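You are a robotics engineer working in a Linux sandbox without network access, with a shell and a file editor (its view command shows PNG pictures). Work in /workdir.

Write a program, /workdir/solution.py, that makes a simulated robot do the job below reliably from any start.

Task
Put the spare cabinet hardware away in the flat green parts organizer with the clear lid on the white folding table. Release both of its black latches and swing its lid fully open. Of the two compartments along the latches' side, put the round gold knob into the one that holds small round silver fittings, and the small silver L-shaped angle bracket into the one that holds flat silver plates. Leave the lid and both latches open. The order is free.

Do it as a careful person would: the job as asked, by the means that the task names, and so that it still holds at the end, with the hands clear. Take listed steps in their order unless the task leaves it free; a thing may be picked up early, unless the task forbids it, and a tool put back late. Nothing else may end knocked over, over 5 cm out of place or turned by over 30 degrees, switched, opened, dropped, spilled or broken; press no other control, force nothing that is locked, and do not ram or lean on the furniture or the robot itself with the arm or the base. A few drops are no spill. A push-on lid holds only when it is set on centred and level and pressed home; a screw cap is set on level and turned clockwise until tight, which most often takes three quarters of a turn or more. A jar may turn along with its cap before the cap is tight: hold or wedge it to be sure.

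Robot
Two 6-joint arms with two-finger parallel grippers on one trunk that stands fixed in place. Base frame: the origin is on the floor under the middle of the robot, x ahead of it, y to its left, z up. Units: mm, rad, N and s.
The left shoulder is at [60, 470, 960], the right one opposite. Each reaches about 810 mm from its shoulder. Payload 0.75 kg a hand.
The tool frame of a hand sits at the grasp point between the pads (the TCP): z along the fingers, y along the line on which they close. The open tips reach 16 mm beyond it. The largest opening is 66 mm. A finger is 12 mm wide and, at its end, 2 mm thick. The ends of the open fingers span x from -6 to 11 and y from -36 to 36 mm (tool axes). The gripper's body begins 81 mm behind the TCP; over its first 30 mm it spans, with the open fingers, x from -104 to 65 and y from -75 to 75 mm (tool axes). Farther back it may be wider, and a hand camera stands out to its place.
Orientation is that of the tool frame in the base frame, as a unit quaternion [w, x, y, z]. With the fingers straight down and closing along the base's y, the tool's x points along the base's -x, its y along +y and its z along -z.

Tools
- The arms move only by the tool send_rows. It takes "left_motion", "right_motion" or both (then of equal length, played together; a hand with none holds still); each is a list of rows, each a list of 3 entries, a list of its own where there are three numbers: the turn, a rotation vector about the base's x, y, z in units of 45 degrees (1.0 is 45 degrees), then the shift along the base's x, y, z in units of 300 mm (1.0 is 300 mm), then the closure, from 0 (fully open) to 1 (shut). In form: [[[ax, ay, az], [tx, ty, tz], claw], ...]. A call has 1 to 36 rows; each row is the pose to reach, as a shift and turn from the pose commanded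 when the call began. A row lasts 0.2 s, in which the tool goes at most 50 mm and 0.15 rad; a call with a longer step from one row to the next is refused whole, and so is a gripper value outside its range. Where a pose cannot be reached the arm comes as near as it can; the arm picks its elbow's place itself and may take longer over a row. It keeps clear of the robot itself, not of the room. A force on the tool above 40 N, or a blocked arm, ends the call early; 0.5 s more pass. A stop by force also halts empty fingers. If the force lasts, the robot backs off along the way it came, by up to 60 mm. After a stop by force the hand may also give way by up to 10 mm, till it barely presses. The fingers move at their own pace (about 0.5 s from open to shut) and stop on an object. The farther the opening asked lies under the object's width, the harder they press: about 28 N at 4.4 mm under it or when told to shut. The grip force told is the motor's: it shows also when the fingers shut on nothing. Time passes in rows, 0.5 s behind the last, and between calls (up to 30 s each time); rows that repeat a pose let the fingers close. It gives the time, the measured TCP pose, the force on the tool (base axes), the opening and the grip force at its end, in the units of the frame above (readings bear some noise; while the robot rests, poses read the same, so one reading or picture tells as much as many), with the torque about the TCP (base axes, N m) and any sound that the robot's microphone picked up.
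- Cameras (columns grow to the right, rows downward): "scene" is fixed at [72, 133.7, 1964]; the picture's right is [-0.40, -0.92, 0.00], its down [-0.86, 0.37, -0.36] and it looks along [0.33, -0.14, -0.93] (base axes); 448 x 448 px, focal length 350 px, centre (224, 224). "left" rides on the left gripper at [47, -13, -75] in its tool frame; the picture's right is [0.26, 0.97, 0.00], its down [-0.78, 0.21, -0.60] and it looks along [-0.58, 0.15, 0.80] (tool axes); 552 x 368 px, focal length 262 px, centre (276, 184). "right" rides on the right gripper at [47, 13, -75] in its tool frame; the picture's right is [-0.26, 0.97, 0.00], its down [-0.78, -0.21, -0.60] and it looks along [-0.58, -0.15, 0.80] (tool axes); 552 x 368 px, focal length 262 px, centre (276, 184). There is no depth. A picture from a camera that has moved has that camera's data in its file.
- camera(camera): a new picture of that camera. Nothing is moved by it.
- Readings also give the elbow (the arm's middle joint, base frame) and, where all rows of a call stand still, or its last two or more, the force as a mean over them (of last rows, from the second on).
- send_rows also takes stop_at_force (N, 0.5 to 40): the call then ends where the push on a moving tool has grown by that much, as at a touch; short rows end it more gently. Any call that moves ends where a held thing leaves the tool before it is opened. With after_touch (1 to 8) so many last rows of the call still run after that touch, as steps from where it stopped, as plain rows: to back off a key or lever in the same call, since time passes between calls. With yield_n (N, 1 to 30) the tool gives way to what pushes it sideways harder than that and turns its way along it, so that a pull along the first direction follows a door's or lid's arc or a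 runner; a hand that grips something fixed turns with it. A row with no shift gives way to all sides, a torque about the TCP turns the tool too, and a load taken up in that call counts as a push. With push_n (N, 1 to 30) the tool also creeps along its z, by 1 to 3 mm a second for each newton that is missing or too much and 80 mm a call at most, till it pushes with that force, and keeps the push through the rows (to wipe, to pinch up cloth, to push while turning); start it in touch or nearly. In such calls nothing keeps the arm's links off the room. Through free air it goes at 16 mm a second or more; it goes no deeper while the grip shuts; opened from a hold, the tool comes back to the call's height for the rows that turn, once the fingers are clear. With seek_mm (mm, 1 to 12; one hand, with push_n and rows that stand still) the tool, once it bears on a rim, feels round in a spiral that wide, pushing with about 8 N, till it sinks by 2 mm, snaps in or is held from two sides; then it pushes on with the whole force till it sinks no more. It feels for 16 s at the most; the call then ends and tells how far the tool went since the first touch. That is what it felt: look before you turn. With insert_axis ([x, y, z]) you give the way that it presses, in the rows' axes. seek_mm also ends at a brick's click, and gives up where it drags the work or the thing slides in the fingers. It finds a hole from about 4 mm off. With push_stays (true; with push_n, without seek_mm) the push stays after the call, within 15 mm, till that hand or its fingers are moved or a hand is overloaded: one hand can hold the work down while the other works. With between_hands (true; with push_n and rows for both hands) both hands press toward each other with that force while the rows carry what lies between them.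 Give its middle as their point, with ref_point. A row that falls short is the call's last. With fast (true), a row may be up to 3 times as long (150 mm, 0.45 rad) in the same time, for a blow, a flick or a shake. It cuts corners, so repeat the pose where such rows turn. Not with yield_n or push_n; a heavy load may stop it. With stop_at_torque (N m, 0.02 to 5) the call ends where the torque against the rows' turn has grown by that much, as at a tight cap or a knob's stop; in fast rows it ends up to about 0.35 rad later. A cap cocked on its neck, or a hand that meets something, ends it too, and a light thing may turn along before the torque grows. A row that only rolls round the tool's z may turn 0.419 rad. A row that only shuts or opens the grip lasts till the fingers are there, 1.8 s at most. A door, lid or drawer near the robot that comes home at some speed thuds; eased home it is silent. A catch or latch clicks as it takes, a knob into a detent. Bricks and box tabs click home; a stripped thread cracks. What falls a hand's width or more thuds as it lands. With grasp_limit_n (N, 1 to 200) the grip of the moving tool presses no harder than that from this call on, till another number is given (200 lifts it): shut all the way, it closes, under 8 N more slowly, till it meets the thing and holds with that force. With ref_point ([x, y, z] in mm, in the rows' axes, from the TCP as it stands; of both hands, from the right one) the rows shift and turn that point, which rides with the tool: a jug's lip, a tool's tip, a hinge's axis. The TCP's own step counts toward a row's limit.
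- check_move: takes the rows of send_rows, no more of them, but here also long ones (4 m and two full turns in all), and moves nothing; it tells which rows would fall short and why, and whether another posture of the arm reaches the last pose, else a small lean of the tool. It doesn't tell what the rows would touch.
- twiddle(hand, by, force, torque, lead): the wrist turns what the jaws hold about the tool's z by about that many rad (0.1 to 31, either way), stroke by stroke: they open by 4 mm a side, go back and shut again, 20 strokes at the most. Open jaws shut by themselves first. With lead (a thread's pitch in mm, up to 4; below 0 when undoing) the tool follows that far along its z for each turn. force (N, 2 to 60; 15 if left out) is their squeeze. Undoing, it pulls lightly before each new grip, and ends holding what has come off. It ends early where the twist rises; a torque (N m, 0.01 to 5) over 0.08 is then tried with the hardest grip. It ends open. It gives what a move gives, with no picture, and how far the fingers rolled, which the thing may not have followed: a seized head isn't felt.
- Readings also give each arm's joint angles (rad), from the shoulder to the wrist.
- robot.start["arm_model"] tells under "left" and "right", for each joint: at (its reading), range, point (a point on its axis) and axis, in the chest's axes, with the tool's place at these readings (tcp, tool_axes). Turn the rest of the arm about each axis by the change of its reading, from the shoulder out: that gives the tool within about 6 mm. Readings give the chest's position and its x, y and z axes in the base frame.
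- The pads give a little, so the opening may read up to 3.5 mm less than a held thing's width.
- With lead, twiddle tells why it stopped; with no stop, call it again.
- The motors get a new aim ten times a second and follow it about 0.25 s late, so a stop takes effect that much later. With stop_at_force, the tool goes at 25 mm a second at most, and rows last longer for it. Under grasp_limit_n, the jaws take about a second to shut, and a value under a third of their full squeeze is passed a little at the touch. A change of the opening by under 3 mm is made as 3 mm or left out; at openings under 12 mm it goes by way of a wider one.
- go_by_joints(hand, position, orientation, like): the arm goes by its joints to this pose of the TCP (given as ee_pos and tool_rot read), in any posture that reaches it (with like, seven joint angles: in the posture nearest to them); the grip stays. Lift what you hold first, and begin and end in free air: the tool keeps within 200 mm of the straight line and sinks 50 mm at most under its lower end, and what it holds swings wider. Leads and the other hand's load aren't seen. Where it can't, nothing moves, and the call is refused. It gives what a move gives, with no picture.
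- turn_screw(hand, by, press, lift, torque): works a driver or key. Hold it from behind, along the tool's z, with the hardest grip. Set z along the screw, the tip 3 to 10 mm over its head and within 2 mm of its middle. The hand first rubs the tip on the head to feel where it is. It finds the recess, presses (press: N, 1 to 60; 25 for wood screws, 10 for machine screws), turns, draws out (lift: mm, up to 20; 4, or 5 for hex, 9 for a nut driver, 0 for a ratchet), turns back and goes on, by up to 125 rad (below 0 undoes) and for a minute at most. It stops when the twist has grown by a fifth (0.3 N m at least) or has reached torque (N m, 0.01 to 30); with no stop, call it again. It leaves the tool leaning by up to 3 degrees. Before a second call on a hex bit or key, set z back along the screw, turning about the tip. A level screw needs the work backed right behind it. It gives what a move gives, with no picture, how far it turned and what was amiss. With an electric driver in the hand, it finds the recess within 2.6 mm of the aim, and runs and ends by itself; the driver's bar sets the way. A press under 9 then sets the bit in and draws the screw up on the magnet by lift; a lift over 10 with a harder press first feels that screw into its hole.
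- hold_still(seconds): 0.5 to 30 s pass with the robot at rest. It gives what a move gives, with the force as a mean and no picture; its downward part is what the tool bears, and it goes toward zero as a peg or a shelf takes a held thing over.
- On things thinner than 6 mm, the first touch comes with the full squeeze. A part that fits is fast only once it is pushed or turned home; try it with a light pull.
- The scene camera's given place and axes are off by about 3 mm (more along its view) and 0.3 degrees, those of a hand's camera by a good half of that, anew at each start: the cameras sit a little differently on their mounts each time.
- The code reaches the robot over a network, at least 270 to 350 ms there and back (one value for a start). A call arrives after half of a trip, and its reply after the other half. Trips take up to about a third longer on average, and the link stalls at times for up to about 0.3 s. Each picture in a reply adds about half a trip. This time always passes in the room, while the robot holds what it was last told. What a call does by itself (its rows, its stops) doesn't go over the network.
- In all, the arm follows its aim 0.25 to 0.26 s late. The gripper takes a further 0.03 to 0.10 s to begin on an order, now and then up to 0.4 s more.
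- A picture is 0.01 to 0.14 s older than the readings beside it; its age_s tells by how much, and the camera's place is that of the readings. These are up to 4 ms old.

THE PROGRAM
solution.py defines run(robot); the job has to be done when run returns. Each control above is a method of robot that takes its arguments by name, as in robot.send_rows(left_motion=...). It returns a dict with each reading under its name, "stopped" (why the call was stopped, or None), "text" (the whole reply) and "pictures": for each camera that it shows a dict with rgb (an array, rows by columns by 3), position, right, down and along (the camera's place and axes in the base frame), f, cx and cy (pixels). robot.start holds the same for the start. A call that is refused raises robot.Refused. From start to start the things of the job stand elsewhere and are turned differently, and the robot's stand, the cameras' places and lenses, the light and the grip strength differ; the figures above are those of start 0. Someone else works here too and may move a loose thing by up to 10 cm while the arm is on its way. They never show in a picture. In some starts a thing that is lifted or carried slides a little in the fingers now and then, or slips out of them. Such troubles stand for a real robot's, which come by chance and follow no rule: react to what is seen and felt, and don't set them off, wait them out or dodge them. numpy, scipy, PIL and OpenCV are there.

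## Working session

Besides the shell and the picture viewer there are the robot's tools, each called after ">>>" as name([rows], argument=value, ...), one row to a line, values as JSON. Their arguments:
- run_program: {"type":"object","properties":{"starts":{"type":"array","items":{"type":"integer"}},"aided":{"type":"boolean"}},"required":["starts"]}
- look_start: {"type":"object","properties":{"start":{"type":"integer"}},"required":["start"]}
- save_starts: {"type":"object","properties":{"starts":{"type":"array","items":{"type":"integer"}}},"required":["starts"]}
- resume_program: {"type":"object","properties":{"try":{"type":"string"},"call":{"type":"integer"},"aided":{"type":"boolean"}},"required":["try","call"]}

Start 0 reads:
t: 0.0
left_ee_pos: [300.0, 469.9, 1158.6]
left_tool_rot: [-0.003, -0.001, 1.0, 0.0]
left_force: [0.5, 0.9, -0.2]
left_torque: [0.01, 0.0, 0.03]
left_width: 66.0
left_grip_force: 0.0
left_joint angles: [0.0, -0.337, 0.0, 1.585, 0.0, 1.901, 0.002]
left_elbow: [17.1, 470.0, 1263.0]
right_ee_pos: [300.6, -469.8, 1158.2]
right_tool_rot: [-0.003, -0.002, 1.0, 0.002]
right_force: [0.1, 0.2, -0.1]
right_torque: [-0.02, 0.05, -0.01]
right_width: 66.0
right_grip_force: 0.0
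right_joint angles: [-0.002, -0.335, 0.0, 1.583, 0.003, 1.901, -0.003]
right_elbow: [17.0, -470.2, 1263.0]
chest position: [0.0, 0.0, 959.8]
chest axes: [[1.0, 0.0, 0.0], [0.0, 1.0, 0.0], [0.0, 0.0, 1.0]]
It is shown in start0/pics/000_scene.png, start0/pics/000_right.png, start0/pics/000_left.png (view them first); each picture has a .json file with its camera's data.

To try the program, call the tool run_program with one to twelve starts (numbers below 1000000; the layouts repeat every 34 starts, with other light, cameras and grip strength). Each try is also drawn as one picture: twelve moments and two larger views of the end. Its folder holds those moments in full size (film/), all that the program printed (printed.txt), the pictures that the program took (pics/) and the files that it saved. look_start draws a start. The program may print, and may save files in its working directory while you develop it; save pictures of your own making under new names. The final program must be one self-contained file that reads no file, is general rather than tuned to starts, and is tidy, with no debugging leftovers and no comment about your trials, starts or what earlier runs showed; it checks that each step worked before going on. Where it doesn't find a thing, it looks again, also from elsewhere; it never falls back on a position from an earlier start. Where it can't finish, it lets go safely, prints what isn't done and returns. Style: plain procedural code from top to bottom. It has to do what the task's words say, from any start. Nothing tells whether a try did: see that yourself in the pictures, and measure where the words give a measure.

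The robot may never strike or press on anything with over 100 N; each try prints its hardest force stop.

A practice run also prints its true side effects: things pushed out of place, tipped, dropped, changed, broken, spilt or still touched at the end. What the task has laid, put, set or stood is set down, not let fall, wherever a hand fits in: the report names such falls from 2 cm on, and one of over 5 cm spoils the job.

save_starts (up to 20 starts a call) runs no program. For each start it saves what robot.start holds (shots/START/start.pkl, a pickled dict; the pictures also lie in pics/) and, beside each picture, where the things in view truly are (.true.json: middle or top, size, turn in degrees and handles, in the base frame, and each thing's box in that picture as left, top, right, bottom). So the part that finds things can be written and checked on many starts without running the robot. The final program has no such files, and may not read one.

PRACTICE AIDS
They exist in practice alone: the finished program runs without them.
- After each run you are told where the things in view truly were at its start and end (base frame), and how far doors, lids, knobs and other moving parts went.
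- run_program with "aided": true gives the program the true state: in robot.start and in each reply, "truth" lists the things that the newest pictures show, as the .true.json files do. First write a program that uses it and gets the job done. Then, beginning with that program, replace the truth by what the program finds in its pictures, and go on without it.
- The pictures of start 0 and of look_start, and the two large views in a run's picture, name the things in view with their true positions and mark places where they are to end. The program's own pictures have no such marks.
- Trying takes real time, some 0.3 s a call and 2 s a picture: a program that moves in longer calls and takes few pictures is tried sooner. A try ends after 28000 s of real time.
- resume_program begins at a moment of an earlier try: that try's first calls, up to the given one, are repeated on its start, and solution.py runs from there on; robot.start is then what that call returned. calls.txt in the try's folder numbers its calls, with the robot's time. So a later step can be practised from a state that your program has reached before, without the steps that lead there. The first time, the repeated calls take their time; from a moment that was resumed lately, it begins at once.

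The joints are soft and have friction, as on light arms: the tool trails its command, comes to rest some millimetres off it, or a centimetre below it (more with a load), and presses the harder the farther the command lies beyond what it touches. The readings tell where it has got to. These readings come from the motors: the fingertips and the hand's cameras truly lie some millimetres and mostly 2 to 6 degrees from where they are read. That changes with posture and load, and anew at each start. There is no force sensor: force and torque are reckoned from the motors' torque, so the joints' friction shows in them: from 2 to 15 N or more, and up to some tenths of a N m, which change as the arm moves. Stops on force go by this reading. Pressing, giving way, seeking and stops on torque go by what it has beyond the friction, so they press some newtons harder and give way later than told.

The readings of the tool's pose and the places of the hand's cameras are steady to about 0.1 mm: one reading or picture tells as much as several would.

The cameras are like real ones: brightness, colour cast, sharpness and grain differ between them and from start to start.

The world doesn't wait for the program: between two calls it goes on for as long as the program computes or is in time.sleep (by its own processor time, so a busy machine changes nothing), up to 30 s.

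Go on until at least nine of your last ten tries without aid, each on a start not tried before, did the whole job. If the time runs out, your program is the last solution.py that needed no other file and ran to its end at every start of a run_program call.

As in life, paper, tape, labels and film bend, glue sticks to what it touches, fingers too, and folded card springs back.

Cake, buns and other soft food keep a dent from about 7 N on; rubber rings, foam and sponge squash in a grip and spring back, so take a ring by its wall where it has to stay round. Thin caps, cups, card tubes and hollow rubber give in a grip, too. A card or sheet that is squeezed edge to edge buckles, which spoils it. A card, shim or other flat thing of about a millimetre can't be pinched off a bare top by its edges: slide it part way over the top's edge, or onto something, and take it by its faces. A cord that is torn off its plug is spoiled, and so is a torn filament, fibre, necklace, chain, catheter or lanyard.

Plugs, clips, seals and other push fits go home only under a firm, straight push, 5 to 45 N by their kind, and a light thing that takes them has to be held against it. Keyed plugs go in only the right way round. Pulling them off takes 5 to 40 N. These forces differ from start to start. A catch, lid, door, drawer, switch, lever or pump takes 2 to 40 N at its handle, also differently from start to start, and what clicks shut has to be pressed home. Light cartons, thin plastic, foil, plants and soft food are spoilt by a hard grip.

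```bash
cd /workdir; ls -laR . | head -50; cat start0/pics/*.json; nproc; free -g; python3 -c "import cv2, scipy, numpy; print(cv2.__version__, scipy.__version__, numpy.__version__)"; pip list 2>/dev/null
```

```text
.:
total 16
drwxr-xr-x  4 agent agent 4096 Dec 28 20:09 .
drwxr-xr-x 22 root  root  4096 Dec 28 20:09 ..
drwxr-xr-x  2 agent agent 4096 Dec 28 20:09 pics
drwxr-xr-x  3 agent agent 4096 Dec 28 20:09 start0

./pics:
total 8
drwxr-xr-x 2 agent agent 4096 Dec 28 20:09 .
drwxr-xr-x 4 agent agent 4096 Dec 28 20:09 ..

./start0:
total 12
drwxr-xr-x 3 agent agent 4096 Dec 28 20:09 .
drwxr-xr-x 4 agent agent 4096 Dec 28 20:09 ..
drwxr-xr-x 2 agent agent 4096 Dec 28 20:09 pics

./start0/pics:
total 856
drwxr-xr-x 2 agent agent   4096 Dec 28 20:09 .
drwxr-xr-x 3 agent agent   4096 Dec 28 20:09 ..
-rw-r--r-- 1 agent agent    194 Jan  1  1970 000_left.json
-rw-r--r-- 1 agent agent 257789 Jan  1  1970 000_left.png
-rw-r--r-- 1 agent agent    197 Jan  1  1970 000_right.json
-rw-r--r-- 1 agent agent 281110 Jan  1  1970 000_right.png
-rw-r--r-- 1 agent agent    195 Jan  1  1970 000_scene.json
-rw-r--r-- 1 agent agent 313309 Jan  1  1970 000_scene.png
{"position": [253.4, 457.6, 1234.2], "right": [-0.2589, 0.9659, 0.0019], "down": [0.779, 0.2076, 0.5916], "along": [0.571, 0.1547, -0.8063], "f": 262.4, "cx": 276.0, "cy": 184.0, "age_s": 0.047}{"position": [253.9, -457.7, 1232.9], "right": [0.2524, 0.9677, 0.0012], "down": [0.7807, -0.2044, 0.5905], "along": [0.5717, -0.1482, -0.807], "f": 262.4, "cx": 276.0, "cy": 184.0, "age_s": 0.038}{"position": [72.0, 133.7, 1964.0], "right": [-0.3951, -0.9186, 0.0], "down": [-0.8578, 0.369, -0.3577], "along": [0.3286, -0.1413, -0.9338], "f": 349.8, "cx": 224.0, "cy": 224.0, "age_s": 0.043}2
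               total        used        free      shared  buff/cache   available
Mem:               3           0           3           0           0           3
Swap:              0           0           0
4.12.0 1.16.1 2.3.5
```

View /workdir/start0/pics/000_scene.png

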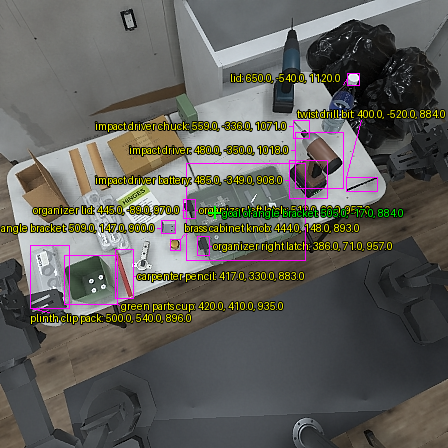

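View /workdir/start0/pics/000_right.png

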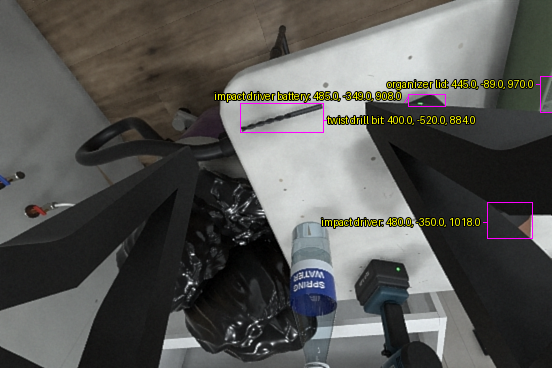

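View /workdir/start0/pics/000_left.png

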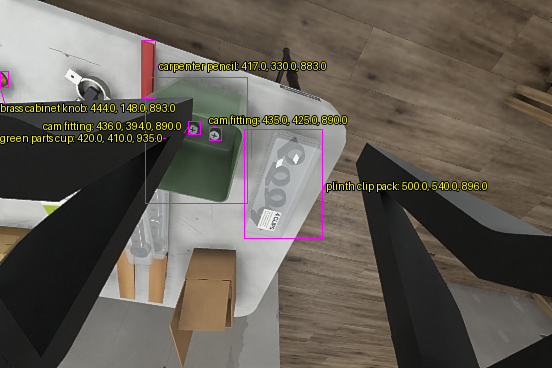

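>>> save_starts(starts=[0,1,2,3,4,5,6,7,8,9,10,11,12,13,14,15,16,17,18,19])

```text
shots/0: start.pkl, pics/000_scene.true.json, pics/000_right.true.json, pics/000_left.true.json
shots/1: start.pkl, pics/000_scene.true.json, pics/000_right.true.json, pics/000_left.true.json
shots/2: start.pkl, pics/000_scene.true.json, pics/000_right.true.json, pics/000_left.true.json
shots/3: start.pkl, pics/000_scene.true.json, pics/000_right.true.json, pics/000_left.true.json
shots/4: start.pkl, pics/000_scene.true.json, pics/000_right.true.json, pics/000_left.true.json
shots/5: start.pkl, pics/000_scene.true.json, pics/000_right.true.json, pics/000_left.true.json
shots/6: start.pkl, pics/000_scene.true.json, pics/000_right.true.json, pics/000_left.true.json
shots/7: start.pkl, pics/000_scene.true.json, pics/000_right.true.json, pics/000_left.true.json
shots/8: start.pkl, pics/000_scene.true.json, pics/000_right.true.json, pics/000_left.true.json
shots/9: start.pkl, pics/000_scene.true.json, pics/000_right.true.json, pics/000_left.true.json
shots/10: start.pkl, pics/000_scene.true.json, pics/000_right.true.json, pics/000_left.true.json
shots/11: start.pkl, pics/000_scene.true.json, pics/000_right.true.json, pics/000_left.true.json
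shots/12: start.pkl, pics/000_scene.true.json, pics/000_right.true.json, pics/000_left.true.json
shots/13: start.pkl, pics/000_scene.true.json, pics/000_right.true.json, pics/000_left.true.json
shots/14: start.pkl, pics/000_scene.true.json, pics/000_right.true.json, pics/000_left.true.json
shots/15: start.pkl, pics/000_scene.true.json, pics/000_right.true.json, pics/000_left.true.json
shots/16: start.pkl, pics/000_scene.true.json, pics/000_right.true.json, pics/000_left.true.json
shots/17: start.pkl, pics/000_scene.true.json, pics/000_right.true.json, pics/000_left.true.json
shots/18: start.pkl, pics/000_scene.true.json, pics/000_right.true.json, pics/000_left.true.json
shots/19: start.pkl, pics/000_scene.true.json, pics/000_right.true.json, pics/000_left.true.json
```

```bash
cd /workdir; ls -R shots/0; cat shots/0/pics/000_scene.true.json; python3 -c "
import pickle
s=pickle.load(open('shots/0/start.pkl','rb'))
for k,v in s.items():
    if k=='pictures':
        for c,p in v.items(): print(c,{a:(b.shape if a=='rgb' else b) for a,b in p.items()})
    else: print(k,repr(v))
"
```

```text
shots/0:
pics
start.pkl

shots/0/pics:
000_left.json
000_left.png
000_left.true.json
000_right.json
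000_right.png
000_right.true.json
000_scene.json
000_scene.png
000_scene.true.json
{"time_s": 0.0, "things": [{"name": "organizer left latch", "centre": [516.0, 66.0, 957.0], "handles": [[516.0, 74.0, 975.0]], "moves": "turns", "axis": [-1.0, 0.04, 0.0], "pivot": [516.0, 66.0, 925.0], "now": 0.0, "shut_open": [0.0, 60.0], "box": [183, 199, 195, 218]}, {"name": "organizer right latch", "centre": [386.0, 71.0, 957.0], "handles": [[386.0, 78.0, 975.0]], "moves": "turns", "axis": [-1.0, 0.04, 0.0], "pivot": [386.0, 70.0, 925.0], "now": 0.0, "shut_open": [0.0, 60.0], "box": [197, 236, 209, 255]}, {"name": "organizer lid", "centre": [445.0, -89.0, 970.0], "handles": [[451.0, 74.0, 961.0]], "moves": "turns", "axis": [1.0, -0.04, 0.0], "pivot": [439.0, -250.0, 954.0], "now": -0.0, "shut_open": [0.0, 105.0], "box": [186, 163, 305, 260]}, {"name": "brass cabinet knob", "centre": [444.0, 148.0, 893.0], "size": [31.0, 29.0, 27.0], "yaw": 87.0, "tilt": 0, "foot_top_z": [880.0, 907.0], "box": [170, 239, 180, 250]}, {"name": "angle bracket", "centre": [509.0, 147.0, 900.0], "size": [40.0, 30.0, 40.0], "yaw": -115.0, "tilt": 0, "foot_top_z": [880.0, 920.0], "box": [161, 220, 175, 233]}, {"name": "organizer's front left compartment", "top": [505.0, -17.0, 884.0], "size": [100.0, 136.0], "yaw": 180.0}, {"name": "impact driver", "centre": [480.0, -350.0, 1018.0], "size": [124.0, 62.0, 164.0], "yaw": 10.0, "tilt": 180, "foot_top_z": [936.0, 1100.0], "handles": [[478.0, -350.0, 998.0]], "box": [295, 132, 343, 188]}, {"name": "green parts cup", "centre": [420.0, 410.0, 935.0], "size": [105.0, 105.0, 110.0], "yaw": -90.0, "tilt": 0, "foot_top_z": [880.0, 990.0], "box": [64, 255, 117, 304]}, {"name": "twist drill bit", "centre": [400.0, -520.0, 884.0], "size": [120.0, 8.0, 8.0], "yaw": -90.0, "tilt":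 0, "foot_top_z": [880.0, 888.0], "box": [346, 177, 377, 191]}, {"name": "cam fitting", "centre": [435.0, 425.0, 890.0], "size": [15.0, 15.0, 12.0], "yaw": -93.0, "tilt": 0, "foot_top_z": [884.0, 896.0]}, {"name": "impact driver chuck", "centre": [559.0, -336.0, 1071.0], "moves": "turns", "axis": [0.98, 0.17, 0.0], "pivot": [544.0, -339.0, 1071.0], "now": 0.0, "shut_open": [0.0, 360.0], "box": [293, 120, 309, 138]}, {"name": "cam fitting", "centre": [436.0, 394.0, 890.0], "size": [15.0, 15.0, 12.0], "yaw": -93.0, "tilt": 0, "foot_top_z": [884.0, 896.0]}, {"name": "carpenter pencil", "centre": [417.0, 330.0, 883.0], "size": [145.0, 14.0, 7.0], "yaw": 0.0, "tilt": 0, "foot_top_z": [880.0, 887.0], "box": [115, 249, 133, 298]}, {"name": "impact driver battery", "centre": [485.0, -349.0, 908.0], "size": [114.0, 75.0, 56.0], "yaw": 10.0, "tilt": 180, "foot_top_z": [880.0, 936.0], "box": [289, 160, 327, 198]}, {"name": "plinth clip pack", "centre": [500.0, 540.0, 896.0], "size": [190.0, 70.0, 32.0], "yaw": 0.0, "tilt": 0, "foot_top_z": [880.0, 912.0], "box": [30, 245, 69, 308]}, {"name": "lid", "centre": [650.0, -540.0, 1120.0], "size": [33.0, 33.0, 13.0], "yaw": -90.0, "tilt": 0, "foot_top_z": [1113.0, 1126.0], "box": [347, 73, 359, 85]}]}stopped None
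text 't: 0.0\nleft_ee_pos: [300.0, 469.9, 1158.6]\nleft_tool_rot: [-0.003, -0.001, 1.0, 0.0]\nleft_force: [0.5, 0.9, -0.2]\nleft_torque: [0.01, 0.0, 0.03]\nleft_width: 66.0\nleft_grip_force: 0.0\nleft_joint angles: [0.0, -0.337, 0.0, 1.585, 0.0, 1.901, 0.002]\nleft_elbow: [17.1, 470.0, 1263.0]\nright_ee_pos: [300.6, -469.8, 1158.2]\nright_tool_rot: [-0.003, -0.002, 1.0, 0.002]\nright_force: [0.1, 0.2, -0.1]\nright_torque: [-0.02, 0.05, -0.01]\nright_width: 66.0\nright_grip_force: 0.0\nright_joint angles: [-0.002, -0.335, 0.0, 1.583, 0.003, 1.901, -0.003]\nright_elbow: [17.0, -470.2, 1263.0]\nchest position: [0.0, 0.0, 959.8]\nchest axes: [[1.0, 0.0, 0.0], [0.0, 1.0, 0.0], [0.0, 0.0, 1.0]]'
t 0.0
left_ee_pos [300.0, 469.9, 1158.6]
left_tool_rot [-0.003, -0.001, 1.0, 0.0]
left_force [0.5, 0.9, -0.2]
left_torque [0.01, 0.0, 0.03]
left_width 66.0
left_grip_force 0.0
left_joint angles [0.0, -0.337, 0.0, 1.585, 0.0, 1.901, 0.002]
left_elbow [17.1, 470.0, 1263.0]
right_ee_pos [300.6, -469.8, 1158.2]
right_tool_rot [-0.003, -0.002, 1.0, 0.002]
right_force [0.1, 0.2, -0.1]
right_torque [-0.02, 0.05, -0.01]
right_width 66.0
right_grip_force 0.0
right_joint angles [-0.002, -0.335, 0.0, 1.583, 0.003, 1.901, -0.003]
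right_elbow [17.0, -470.2, 1263.0]
chest position [0.0, 0.0, 959.8]
chest axes [[1.0, 0.0, 0.0], [0.0, 1.0, 0.0], [0.0, 0.0, 1.0]]
scene {'position': array([  72. ,  133.7, 1964. ]), 'right': array([-0.3951, -0.9186,  0.    ]), 'down': array([-0.8578,  0.369 , -0.3577]), 'along': array([ 0.3286, -0.1413, -0.9338]), 'f': 349.8, 'cx': 224.0, 'cy': 224.0, 'age_s': 0.043, 'rgb': (448, 448, 3)}
right {'position': array([ 253.9, -457.7, 1232.9]), 'right': array([0.2524, 0.9677, 0.0012]), 'down': array([ 0.7807, -0.2044,  0.5905]), 'along': array([ 0.5717, -0.1482, -0.807 ]), 'f': 262.4, 'cx': 276.0, 'cy': 184.0, 'age_s': 0.038, 'rgb': (368, 552, 3)}
left {'position': array([ 253.4,  457.6, 1234.2]), 'right': array([-0.2589,  0.9659,  0.0019]), 'down': array([0.779 , 0.2076, 0.5916]), 'along': array([ 0.571 ,  0.1547, -0.8063]), 'f': 262.4, 'cx': 276.0, 'cy': 184.0, 'age_s': 0.047, 'rgb': (368, 552, 3)}
arm_model {'left': {'at': [-0.00017, -0.3372, 0.0, 1.58493, 0.00052, 1.90031, 0.00105], 'range': [[-3.05433, 3.05433], [-1.81514, 1.22173], [0.0, 0.0], [0.03491, 3.10669], [-3.05433, 3.05433], [-1.8326, 2.19911], [-3.05433, 3.05433]], 'point': [[60.0, 470.0, -48.0], [60.0, 470.0, 0.0], [60.0, 470.0, 0.0], [16.9, 470.0, 302.8], [206.6, 470.0, 366.3], [301.4, 470.0, 398.1], [300.8, 470.0, 293.3]], 'axis': [[0.0, 0.0, -1.0], [-0.0002, 1.0, 0.0], [0.0, 0.0, 0.0], [-0.0002, 1.0, 0.0], [-0.9483, -0.0002, -0.3175], [0.0, 1.0, -0.0004], [0.0064, 0.0004, 1.0]], 'slides': [False, False, False, False, False, False, False], 'tcp': [300.2, 470.0, 198.3], 'tool_axes': [[-1.0, -0.0019, 0.0056], [-0.0019, 1.0, -0.0004], [-0.0056, -0.0004, -1.0]]}, 'right': {'at': [-0.00157, -0.3358, 0.0, 1.58389, 0.00279, 1.90014, -0.00419], 'range': [[-3.05433, 3.05433], [-1.81514, 1.22173], [0.0, 0.0], [0.03491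, 3.10669], [-3.05433, 3.05433], [-1.8326, 2.19911], [-3.05433, 3.05433]], 'point': [[60.0, -470.0, -48.1], [60.0, -470.0, 0.0], [60.0, -470.0, 0.0], [17.4, -469.9, 302.9], [207.1, -470.2, 366.3], [301.9, -470.4, 398.0], [301.2, -470.1, 293.3]], 'axis': [[0.0, 0.0, 1.0], [0.0015, 1.0, 0.0], [0.0, 0.0, 0.0], [0.0015, 1.0, 0.0], [0.9484, -0.0015, 0.3171], [0.0006, 1.0, 0.0026], [-0.0067, 0.0027, -1.0]], 'slides': [False, False, False, False, False, False, False], 'tcp': [300.6, -469.8, 198.3], 'tool_axes': [[-1.0, -0.0027, 0.0059], [-0.0027, 1.0, 0.0027], [-0.0059, 0.0027, -1.0]]}}
```

>>> save_starts(starts=[20,21,22,23,24,25,26,27,28,29,30,31,32,33])

```text
shots/20: start.pkl, pics/000_scene.true.json, pics/000_right.true.json, pics/000_left.true.json
shots/21: start.pkl, pics/000_scene.true.json, pics/000_right.true.json, pics/000_left.true.json
shots/22: start.pkl, pics/000_scene.true.json, pics/000_right.true.json, pics/000_left.true.json
shots/23: start.pkl, pics/000_scene.true.json, pics/000_right.true.json, pics/000_left.true.json
shots/24: start.pkl, pics/000_scene.true.json, pics/000_right.true.json, pics/000_left.true.json
shots/25: start.pkl, pics/000_scene.true.json, pics/000_right.true.json, pics/000_left.true.json
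shots/26: start.pkl, pics/000_scene.true.json, pics/000_right.true.json, pics/000_left.true.json
shots/27: start.pkl, pics/000_scene.true.json, pics/000_right.true.json, pics/000_left.true.json
shots/28: start.pkl, pics/000_scene.true.json, pics/000_right.true.json, pics/000_left.true.json
shots/29: start.pkl, pics/000_scene.true.json, pics/000_right.true.json, pics/000_left.true.json
shots/30: start.pkl, pics/000_scene.true.json, pics/000_right.true.json, pics/000_left.true.json
shots/31: start.pkl, pics/000_scene.true.json, pics/000_right.true.json, pics/000_left.true.json
shots/32: start.pkl, pics/000_scene.true.json, pics/000_right.true.json, pics/000_left.true.json
shots/33: start.pkl, pics/000_scene.true.json, pics/000_right.true.json, pics/000_left.true.json
```

```bash
cd /workdir; mkdir -p dev; cat > dev/tab.py <<'E'
import json,pickle,numpy as np
for i in range(34):
    t=json.load(open(f'shots/{i}/pics/000_scene.true.json'))['things']
    s=pickle.load(open(f'shots/{i}/start.pkl','rb'))
    d={}
    for x in t: d.setdefault(x['name'],x)
    l=d.get('organizer lid')
    def g(n):
        x=d.get(n)
        if not x: return None
        return (x.get('centre',x.get('top')),x.get('yaw'),x.get('tilt'))
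    comp=[(x['name'],x['top'],x['yaw'],x['size']) for x in t if 'compart' in x['name']]
    print(i,'lid',l['centre'],'ang %.1f'%np.degrees(np.arctan2(l['axis'][1],l['axis'][0])),l['shut_open'],'knob',g('brass cabinet knob'),'br',g('angle bracket'),comp, 'drv',g('impact driver'))
    print('     cam',s['pictures']['scene']['position'],s['pictures']['scene']['along'],s['pictures']['scene']['f'],s['pictures']['left']['f'],s['chest position'],s['left_ee_pos'])
E
python3 dev/tab.py
python3 -c "
from PIL import Image
import pickle
for k in range(3):
    W=Image.new('RGB',(448*4,448*3))
    for j in range(12):
        i=k*12+j
        if i>33: break
        s=pickle.load(open(f'shots/{i}/start.pkl','rb'))
        W.paste(Image.fromarray(s['pictures']['scene']['rgb']),(448*(j%4),448*(j//4)))
    W.save(f'dev/sheet{k}.png')
s=pickle.load(open(f'shots/0/start.pkl','rb'))
Image.fromarray(s['pictures']['scene']['rgb']).crop((130,110,370,290)).resize((1440,1080),Image.BICUBIC).save('dev/z0.png')
"
```

```text
0 lid [445.0, -89.0, 970.0] ang -2.3 [0.0, 105.0] knob ([444.0, 148.0, 893.0], 87.0, 0) br ([509.0, 147.0, 900.0], -115.0, 0) [("organizer's front left compartment", [505.0, -17.0, 884.0], 180.0, [100.0, 136.0])] drv ([480.0, -350.0, 1018.0], 10.0, 180)
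     cam [  72.   133.7 1964. ] [ 0.3286 -0.1413 -0.9338] 349.8 262.4 [0.0, 0.0, 959.8] [300.0, 469.9, 1158.6]
1 lid [414.0, -73.0, 970.0] ang 4.0 [0.0, 105.0] knob ([405.0, 222.0, 893.0], 88.0, 0) br ([339.0, 206.0, 900.0], -102.0, 0) [("organizer's front right compartment", [351.0, -3.0, 884.0], -174.0, [100.0, 136.0])] drv ([430.0, -300.0, 1018.0], 10.0, 180)
     cam [  65.7  166.7 1965.3] [ 0.3258 -0.1716 -0.9297] 615.4 262.4 [-0.1, -0.0, 960.0] [300.2, 469.7, 1157.5]
2 lid [467.0, -152.0, 970.0] ang -6.9 [0.0, 105.0] knob ([387.0, 104.0, 893.0], -83.0, 0) br ([303.0, 110.0, 900.0], 112.0, 0) [("organizer's front right compartment", [419.0, -72.0, 884.0], 175.0, [100.0, 136.0]), ("organizer's front left compartment", [533.0, -85.0, 884.0], 175.0, [100.0, 136.0])] drv ([380.0, -400.0, 1018.0], 10.0, 180)
     cam [ 295.4  128.6 2005.1] [ 0.1287 -0.2217 -0.9666] 514.5 262.4 [-0.1, -0.1, 960.0] [300.5, 469.9, 1158.0]
3 lid [437.0, -246.0, 970.0] ang -50.7 [0.0, 105.0] knob ([444.0, 15.0, 893.0], -28.0, 0) br ([345.0, 3.0, 900.0], -180.0, 0) [("organizer's front right compartment", [458.0, -155.0, 884.0], 131.0, [100.0, 136.0])] drv ([430.0, -500.0, 1018.0], 10.0, 180)
     cam [ 621.6   77.7 2000.6] [-0.2776 -0.0336 -0.9601] 352.1 262.4 [0.2, -0.0, 960.1] [300.8, 469.7, 1158.0]
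4 lid [476.0, 77.0, 970.0] ang 160.1 [0.0, 105.0] knob ([393.0, 317.0, 893.0], 60.0, 0) br ([340.0, 320.0, 900.0], -90.0, 0) [("organizer's front right compartment", [505.0, -12.0, 884.0], -18.0, [100.0, 136.0]), ("organizer's front left compartment", [397.0, 27.0, 884.0], -18.0, [100.0, 136.0])] drv None
     cam [ 322.9  -93.9 2009.1] [ 0.0087  0.2141 -0.9768] 615.4 262.4 [-0.2, 0.1, 959.9] [300.3, 469.6, 1158.6]
5 lid [483.0, -111.0, 970.0] ang 3.4 [0.0, 105.0] knob ([393.0, 126.0, 893.0], 7.0, 0) br ([324.0, 111.0, 900.0], -96.0, 0) [("organizer's front left compartment", [535.0, -34.0, 884.0], -175.0, [100.0, 136.0])] drv ([430.0, -400.0, 1018.0], 10.0, 180)
     cam [ 372.1  221.9 1991.9] [-0.0394 -0.3398 -0.9397] 615.4 262.4 [-0.0, -0.0, 960.0] [300.4, 470.3, 1157.8]
6 lid [392.0, 158.0, 970.0] ang 98.6 [0.0, 105.0] knob ([357.0, 351.0, 893.0], -66.0, 0) br ([281.0, 337.0, 900.0], -54.0, 0) [("organizer's front right compartment", [327.0, 90.0, 884.0], -80.0, [100.0, 136.0]), ("organizer's front left compartment", [310.0, 203.0, 884.0], -80.0, [100.0, 136.0])] drv None
     cam [ 198.5 -168.5 1991.8] [ 0.1012  0.3054 -0.9468] 575.2 262.4 [0.2, -0.0, 959.9] [300.5, 469.7, 1157.8]
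7 lid [500.0, -16.0, 970.0] ang 174.2 [0.0, 105.0] knob ([458.0, 212.0, 893.0], -1.0, 0) br ([323.0, 211.0, 900.0], -96.0, 0) [("organizer's front right compartment", [549.0, -95.0, 884.0], -4.0, [100.0, 136.0])] drv ([430.0, -300.0, 1018.0], 10.0, 180)
     cam [ 310.8 -323.5 1959. ] [ 0.1019  0.3803 -0.9192] 615.4 262.4 [-0.0, 0.2, 960.1] [300.6, 469.8, 1157.8]
8 lid [494.0, -39.0, 970.0] ang 169.6 [0.0, 105.0] knob ([385.0, 214.0, 893.0], -7.0, 0) br ([331.0, 214.0, 900.0], -58.0, 0) [("organizer's front right compartment", [537.0, -122.0, 884.0], -9.0, [100.0, 136.0]), ("organizer's front left compartment", [425.0, -101.0, 884.0], -9.0, [100.0, 136.0])] drv ([430.0, -300.0, 1018.0], 10.0, 180)
     cam [ 499.3 -447.8 2276.3] [-0.1173  0.3438 -0.9317] 615.4 262.4 [0.1, -0.0, 960.0] [300.4, 470.0, 1158.3]
9 lid [500.0, -78.0, 970.0] ang 7.5 [0.0, 105.0] knob ([473.0, 177.0, 893.0], -84.0, 0) br ([405.0, 159.0, 900.0], 152.0, 0) [("organizer's front left compartment", [546.0, 3.0, 884.0], -171.0, [100.0, 136.0])] drv ([480.0, -350.0, 1018.0], 10.0, 180)
     cam [ 524.5  493.2 2261.9] [-0.1186 -0.4027 -0.9076] 615.4 262.4 [0.1, 0.0, 959.9] [300.7, 470.4, 1158.3]
10 lid [433.0, -226.0, 970.0] ang 95.8 [0.0, 105.0] knob ([329.0, -11.0, 893.0], -70.0, 0) br ([299.0, 52.0, 900.0], 164.0, 0) [("organizer's front right compartment", [365.0, -291.0, 884.0], -82.0, [100.0, 136.0]), ("organizer's front left compartment", [353.0, -177.0, 884.0], -82.0, [100.0, 136.0])] drv ([380.0, -450.0, 1018.0], 10.0, 180)
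     cam [ 531.6   13.6 1992. ] [-0.2557 -0.1687 -0.9519] 506.5 262.4 [0.1, -0.1, 960.1] [300.3, 469.9, 1158.5]
11 lid [406.0, 45.0, 970.0] ang 175.4 [0.0, 105.0] knob ([382.0, 277.0, 893.0], -122.0, 0) br ([311.0, 272.0, 900.0], 131.0, 0) [("organizer's front right compartment", [456.0, -33.0, 884.0], -3.0, [100.0, 136.0]), ("organizer's front left compartment", [343.0, -24.0, 884.0], -3.0, [100.0, 136.0])] drv ([380.0, -250.0, 1018.0], 10.0, 180)
     cam [  84.3 -279.7 1941.8] [ 0.2574  0.269  -0.9281] 458.4 262.4 [-0.1, 0.2, 960.0] [300.3, 470.1, 1158.5]
12 lid [380.0, 169.0, 970.0] ang 101.5 [0.0, 105.0] knob ([389.0, 374.0, 893.0], 12.0, 0) br ([295.0, 356.0, 900.0], -53.0, 0) [("organizer's front right compartment", [319.0, 99.0, 884.0], -77.0, [100.0, 136.0])] drv None
     cam [  70.7  111.7 1980.4] [ 0.2008  0.1262 -0.9715] 417.5 262.4 [-0.0, -0.1, 959.9] [300.2, 469.8, 1158.0]
13 lid [528.0, -28.0, 970.0] ang 176.6 [0.0, 105.0] knob ([443.0, 190.0, 893.0], 149.0, 0) br ([376.0, 189.0, 900.0], -51.0, 0) [("organizer's front left compartment", [467.0, -99.0, 884.0], -1.0, [100.0, 136.0])] drv ([430.0, -300.0, 1018.0], 10.0, 180)
     cam [  53.3  -36.4 1950.8] [ 0.3602  0.156  -0.9197] 417.1 262.4 [-0.1, 0.1, 959.9] [300.7, 469.9, 1158.3]
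14 lid [429.0, -43.0, 970.0] ang -5.1 [0.0, 105.0] knob ([394.0, 161.0, 893.0], -164.0, 0) br ([321.0, 160.0, 900.0], 175.0, 0) [("organizer's front right compartment", [379.0, 36.0, 884.0], 177.0, [100.0, 136.0]), ("organizer's front left compartment", [493.0, 26.0, 884.0], 177.0, [100.0, 136.0])] drv ([430.0, -350.0, 1018.0], 10.0, 180)
     cam [ 645.3 -114.9 1951.6] [-0.341   0.0881 -0.9359] 341.9 262.4 [-0.1, -0.2, 960.0] [300.7, 470.5, 1158.4]
15 lid [402.0, -102.0, 970.0] ang 74.3 [0.0, 105.0] knob ([291.0, 154.0, 893.0], -67.0, 0) br ([264.0, 217.0, 900.0], 174.0, 0) [("organizer's front left compartment", [346.0, -27.0, 884.0], -104.0, [100.0, 136.0])] drv ([380.0, -350.0, 1018.0], 10.0, 180)
     cam [ -69.6   16.4 1944.6] [ 0.4152 -0.0166 -0.9096] 330.0 262.4 [-0.0, 0.2, 959.9] [300.6, 469.5, 1157.8]
16 lid [519.0, -70.0, 970.0] ang 4.6 [0.0, 105.0] knob ([437.0, 180.0, 893.0], -3.0, 0) br ([488.0, 138.0, 900.0], 66.0, 0) [("organizer's front left compartment", [570.0, 8.0, 884.0], -173.0, [100.0, 136.0])] drv ([480.0, -350.0, 1018.0], 10.0, 180)
     cam [ 234.1  100.1 2002.6] [ 0.2054 -0.1168 -0.9717] 552.8 262.4 [-0.1, 0.1, 960.1] [300.7, 469.7, 1158.1]
17 lid [501.0, -77.0, 970.0] ang 28.6 [0.0, 105.0] knob ([498.0, 171.0, 893.0], -72.0, 0) br ([392.0, 160.0, 900.0], 31.0, 0) [("organizer's front left compartment", [515.0, 16.0, 884.0], -149.0, [100.0, 136.0])] drv ([480.0, -350.0, 1018.0], 10.0, 180)
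     cam [  49.8   18.4 1965.4] [ 0.3753 -0.0177 -0.9267] 320.0 262.4 [0.2, -0.0, 960.0] [300.3, 470.2, 1157.7]
18 lid [431.0, 151.0, 970.0] ang 109.9 [0.0, 105.0] knob ([459.0, 429.0, 893.0], 104.0, 0) br ([381.0, 369.0, 900.0], -116.0, 0) [("organizer's front right compartment", [381.0, 72.0, 884.0], -68.0, [100.0, 136.0]), ("organizer's front left compartment", [342.0, 179.0, 884.0], -68.0, [100.0, 136.0])] drv None
     cam [  87.3   20.7 1999.3] [ 0.2401  0.1546 -0.9584] 466.0 262.4 [0.2, -0.2, 960.0] [300.3, 469.6, 1158.1]
19 lid [400.0, -31.0, 970.0] ang 0.0 [0.0, 105.0] knob ([408.0, 229.0, 893.0], -102.0, 0) br ([326.0, 179.0, 900.0], 173.0, 0) [("organizer's front right compartment", [343.0, 43.0, 884.0], -178.0, [100.0, 136.0]), ("organizer's front left compartment", [457.0, 43.0, 884.0], -178.0, [100.0, 136.0])] drv ([430.0, -300.0, 1018.0], 10.0, 180)
     cam [ -37.1 -111.1 1940.5] [ 0.3918 -0.0087 -0.92  ] 434.5 262.4 [0.1, -0.0, 960.2] [300.3, 470.4, 1158.2]
20 lid [404.0, -164.0, 970.0] ang 91.1 [0.0, 105.0] knob ([401.0, 67.0, 893.0], 91.0, 0) br ([307.0, 60.0, 900.0], 80.0, 0) [("organizer's front right compartment", [331.0, -222.0, 884.0], -87.0, [100.0, 136.0]), ("organizer's front left compartment", [329.0, -108.0, 884.0], -87.0, [100.0, 136.0])] drv ([380.0, -450.0, 1018.0], 10.0, 180)
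     cam [  66.7 -138.6 1971. ] [ 0.283  -0.0156 -0.959 ] 457.6 262.4 [0.1, -0.1, 960.1] [300.4, 469.5, 1158.3]
21 lid [480.0, -83.0, 970.0] ang -4.0 [0.0, 105.0] knob ([513.0, 168.0, 893.0], -27.0, 0) br ([454.0, 129.0, 900.0], -143.0, 0) [("organizer's front right compartment", [428.0, -5.0, 884.0], 178.0, [100.0, 136.0]), ("organizer's front left compartment", [542.0, -13.0, 884.0], 178.0, [100.0, 136.0])] drv ([480.0, -350.0, 1018.0], 10.0, 180)
     cam [ 377.4   67.2 2016.2] [ 0.0023 -0.164  -0.9865] 610.0 262.4 [0.1, 0.4, 959.9] [300.1, 470.2, 1158.2]
22 lid [501.0, -45.0, 970.0] ang -172.0 [0.0, 105.0] knob ([544.0, 229.0, 893.0], -97.0, 0) br ([431.0, 207.0, 900.0], -24.0, 0) [("organizer's front right compartment", [568.0, -110.0, 884.0], 10.0, [100.0, 136.0]), ("organizer's front left compartment", [455.0, -126.0, 884.0], 10.0, [100.0, 136.0])] drv ([530.0, -300.0, 1018.0], 10.0, 180)
     cam [ 473.  -279.3 1979.6] [-0.0968  0.2847 -0.9537] 571.5 262.4 [0.1, 0.0, 960.0] [300.4, 470.2, 1158.3]
23 lid [373.0, -138.0, 970.0] ang 96.3 [0.0, 105.0] knob ([407.0, 74.0, 893.0], -51.0, 0) br ([273.0, 60.0, 900.0], -145.0, 0) [("organizer's front right compartment", [306.0, -203.0, 884.0], -82.0, [100.0, 136.0]), ("organizer's front left compartment", [293.0, -90.0, 884.0], -82.0, [100.0, 136.0])] drv ([380.0, -450.0, 1018.0], 10.0, 180)
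     cam [  -2.7  130.7 1960.3] [ 0.3369 -0.0309 -0.941 ] 419.4 262.4 [-0.1, -0.2, 960.2] [300.3, 470.3, 1157.6]
24 lid [495.0, 21.0, 970.0] ang -174.9 [0.0, 105.0] knob ([496.0, 242.0, 893.0], 1.0, 0) br ([372.0, 261.0, 900.0], 149.0, 0) [("organizer's front right compartment", [559.0, -47.0, 884.0], 7.0, [100.0, 136.0]), ("organizer's front left compartment", [445.0, -58.0, 884.0], 7.0, [100.0, 136.0])] drv ([480.0, -250.0, 1018.0], 10.0, 180)
     cam [ 435.3 -198.8 2002.2] [-0.0843  0.2289 -0.9698] 615.4 262.4 [-0.1, 0.1, 960.0] [300.6, 469.7, 1158.0]
25 lid [390.0, -119.0, 970.0] ang 88.9 [0.0, 105.0] knob ([405.0, 52.0, 893.0], -142.0, 0) br ([312.0, 73.0, 900.0], 115.0, 0) [] drv ([380.0, -450.0, 1018.0], 10.0, 180)
     cam [ -14.3  -11.8 1962.3] [ 0.3488  0.0118 -0.9371] 329.4 262.4 [-0.0, 0.2, 960.1] [300.1, 469.9, 1157.9]
26 lid [395.0, 5.0, 970.0] ang -128.9 [0.0, 105.0] knob ([364.0, 255.0, 893.0], -137.0, 0) br ([288.0, 237.0, 900.0], 34.0, 0) [("organizer's front right compartment", [489.0, 3.0, 884.0], 53.0, [100.0, 136.0])] drv ([380.0, -250.0, 1018.0], 10.0, 180)
     cam [ 386.5  -87.6 2008.8] [-0.0864  0.1455 -0.9856] 579.2 262.4 [-0.0, 0.0, 959.9] [300.2, 470.5, 1158.4]
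27 lid [498.0, -19.0, 970.0] ang 0.0 [0.0, 105.0] knob ([546.0, 207.0, 893.0], -70.0, 0) br ([475.0, 200.0, 900.0], 175.0, 0) [("organizer's front right compartment", [441.0, 55.0, 884.0], -178.0, [100.0, 136.0]), ("organizer's front left compartment", [555.0, 55.0, 884.0], -178.0, [100.0, 136.0])] drv ([530.0, -300.0, 1018.0], 10.0, 180)
     cam [ 358.7  188.6 2001.8] [ 0.0708 -0.2536 -0.9647] 615.4 262.4 [-0.1, -0.1, 960.0] [300.1, 470.4, 1158.1]
28 lid [501.0, 43.0, 970.0] ang -173.7 [0.0, 105.0] knob ([505.0, 304.0, 893.0], 104.0, 0) br ([445.0, 302.0, 900.0], 10.0, 0) [] drv ([530.0, -200.0, 1018.0], 10.0, 180)
     cam [ 376.2 -182.1 2007.4] [ 0.0468  0.2827 -0.9581] 615.4 262.4 [-0.3, -0.1, 960.0] [300.3, 470.2, 1157.7]
29 lid [423.0, -33.0, 970.0] ang 17.5 [0.0, 105.0] knob ([447.0, 219.0, 893.0], 145.0, 0) br ([356.0, 211.0, 900.0], -71.0, 0) [("organizer's front right compartment", [347.0, 21.0, 884.0], -161.0, [100.0, 136.0])] drv ([430.0, -300.0, 1018.0], 10.0, 180)
     cam [ 229.1  340.8 1943. ] [ 0.0807 -0.4369 -0.8959] 506.2 262.4 [-0.1, -0.0, 960.2] [300.7, 470.5, 1158.4]
30 lid [489.0, -25.0, 970.0] ang 11.0 [0.0, 105.0] knob ([443.0, 210.0, 893.0], 14.0, 0) br ([355.0, 224.0, 900.0], 107.0, 0) [] drv ([430.0, -300.0, 1018.0], 10.0, 180)
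     cam [ 143.   183.  1970.2] [ 0.3174 -0.1698 -0.933 ] 601.3 262.4 [0.0, 0.1, 960.2] [300.4, 470.2, 1157.9]
31 lid [495.0, -54.0, 970.0] ang -6.3 [0.0, 105.0] knob ([540.0, 213.0, 893.0], -149.0, 0) br ([465.0, 208.0, 900.0], 131.0, 0) [("organizer's front right compartment", [447.0, 26.0, 884.0], 175.0, [100.0, 136.0])] drv ([530.0, -300.0, 1018.0], 10.0, 180)
     cam [ 238.     4.6 2009.9] [ 0.1844 -0.0383 -0.9821] 567.0 262.4 [0.0, 0.1, 959.9] [300.6, 469.9, 1157.6]
32 lid [442.0, -38.0, 970.0] ang 4.0 [0.0, 105.0] knob ([392.0, 200.0, 893.0], -106.0, 0) br ([317.0, 217.0, 900.0], -116.0, 0) [("organizer's front right compartment", [379.0, 32.0, 884.0], -174.0, [100.0, 136.0]), ("organizer's front left compartment", [493.0, 40.0, 884.0], -174.0, [100.0, 136.0])] drv ([430.0, -300.0, 1018.0], 10.0, 180)
     cam [ 286.5  357.5 1939.2] [ 0.045  -0.4146 -0.9089] 546.8 262.4 [-0.0, 0.1, 960.1] [300.3, 470.4, 1158.0]
33 lid [373.0, -123.0, 970.0] ang 89.4 [0.0, 105.0] knob ([360.0, 90.0, 893.0], 70.0, 0) br ([297.0, 46.0, 900.0], -91.0, 0) [("organizer's front right compartment", [299.0, -179.0, 884.0], -89.0, [100.0, 136.0]), ("organizer's front left compartment", [299.0, -65.0, 884.0], -89.0, [100.0, 136.0])] drv ([380.0, -400.0, 1018.0], 10.0, 180)
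     cam [-174.3  -96.1 2279.1] [ 0.3625  0.0642 -0.9298] 473.0 262.4 [0.0, -0.1, 960.2] [300.5, 470.5, 1157.9]
```

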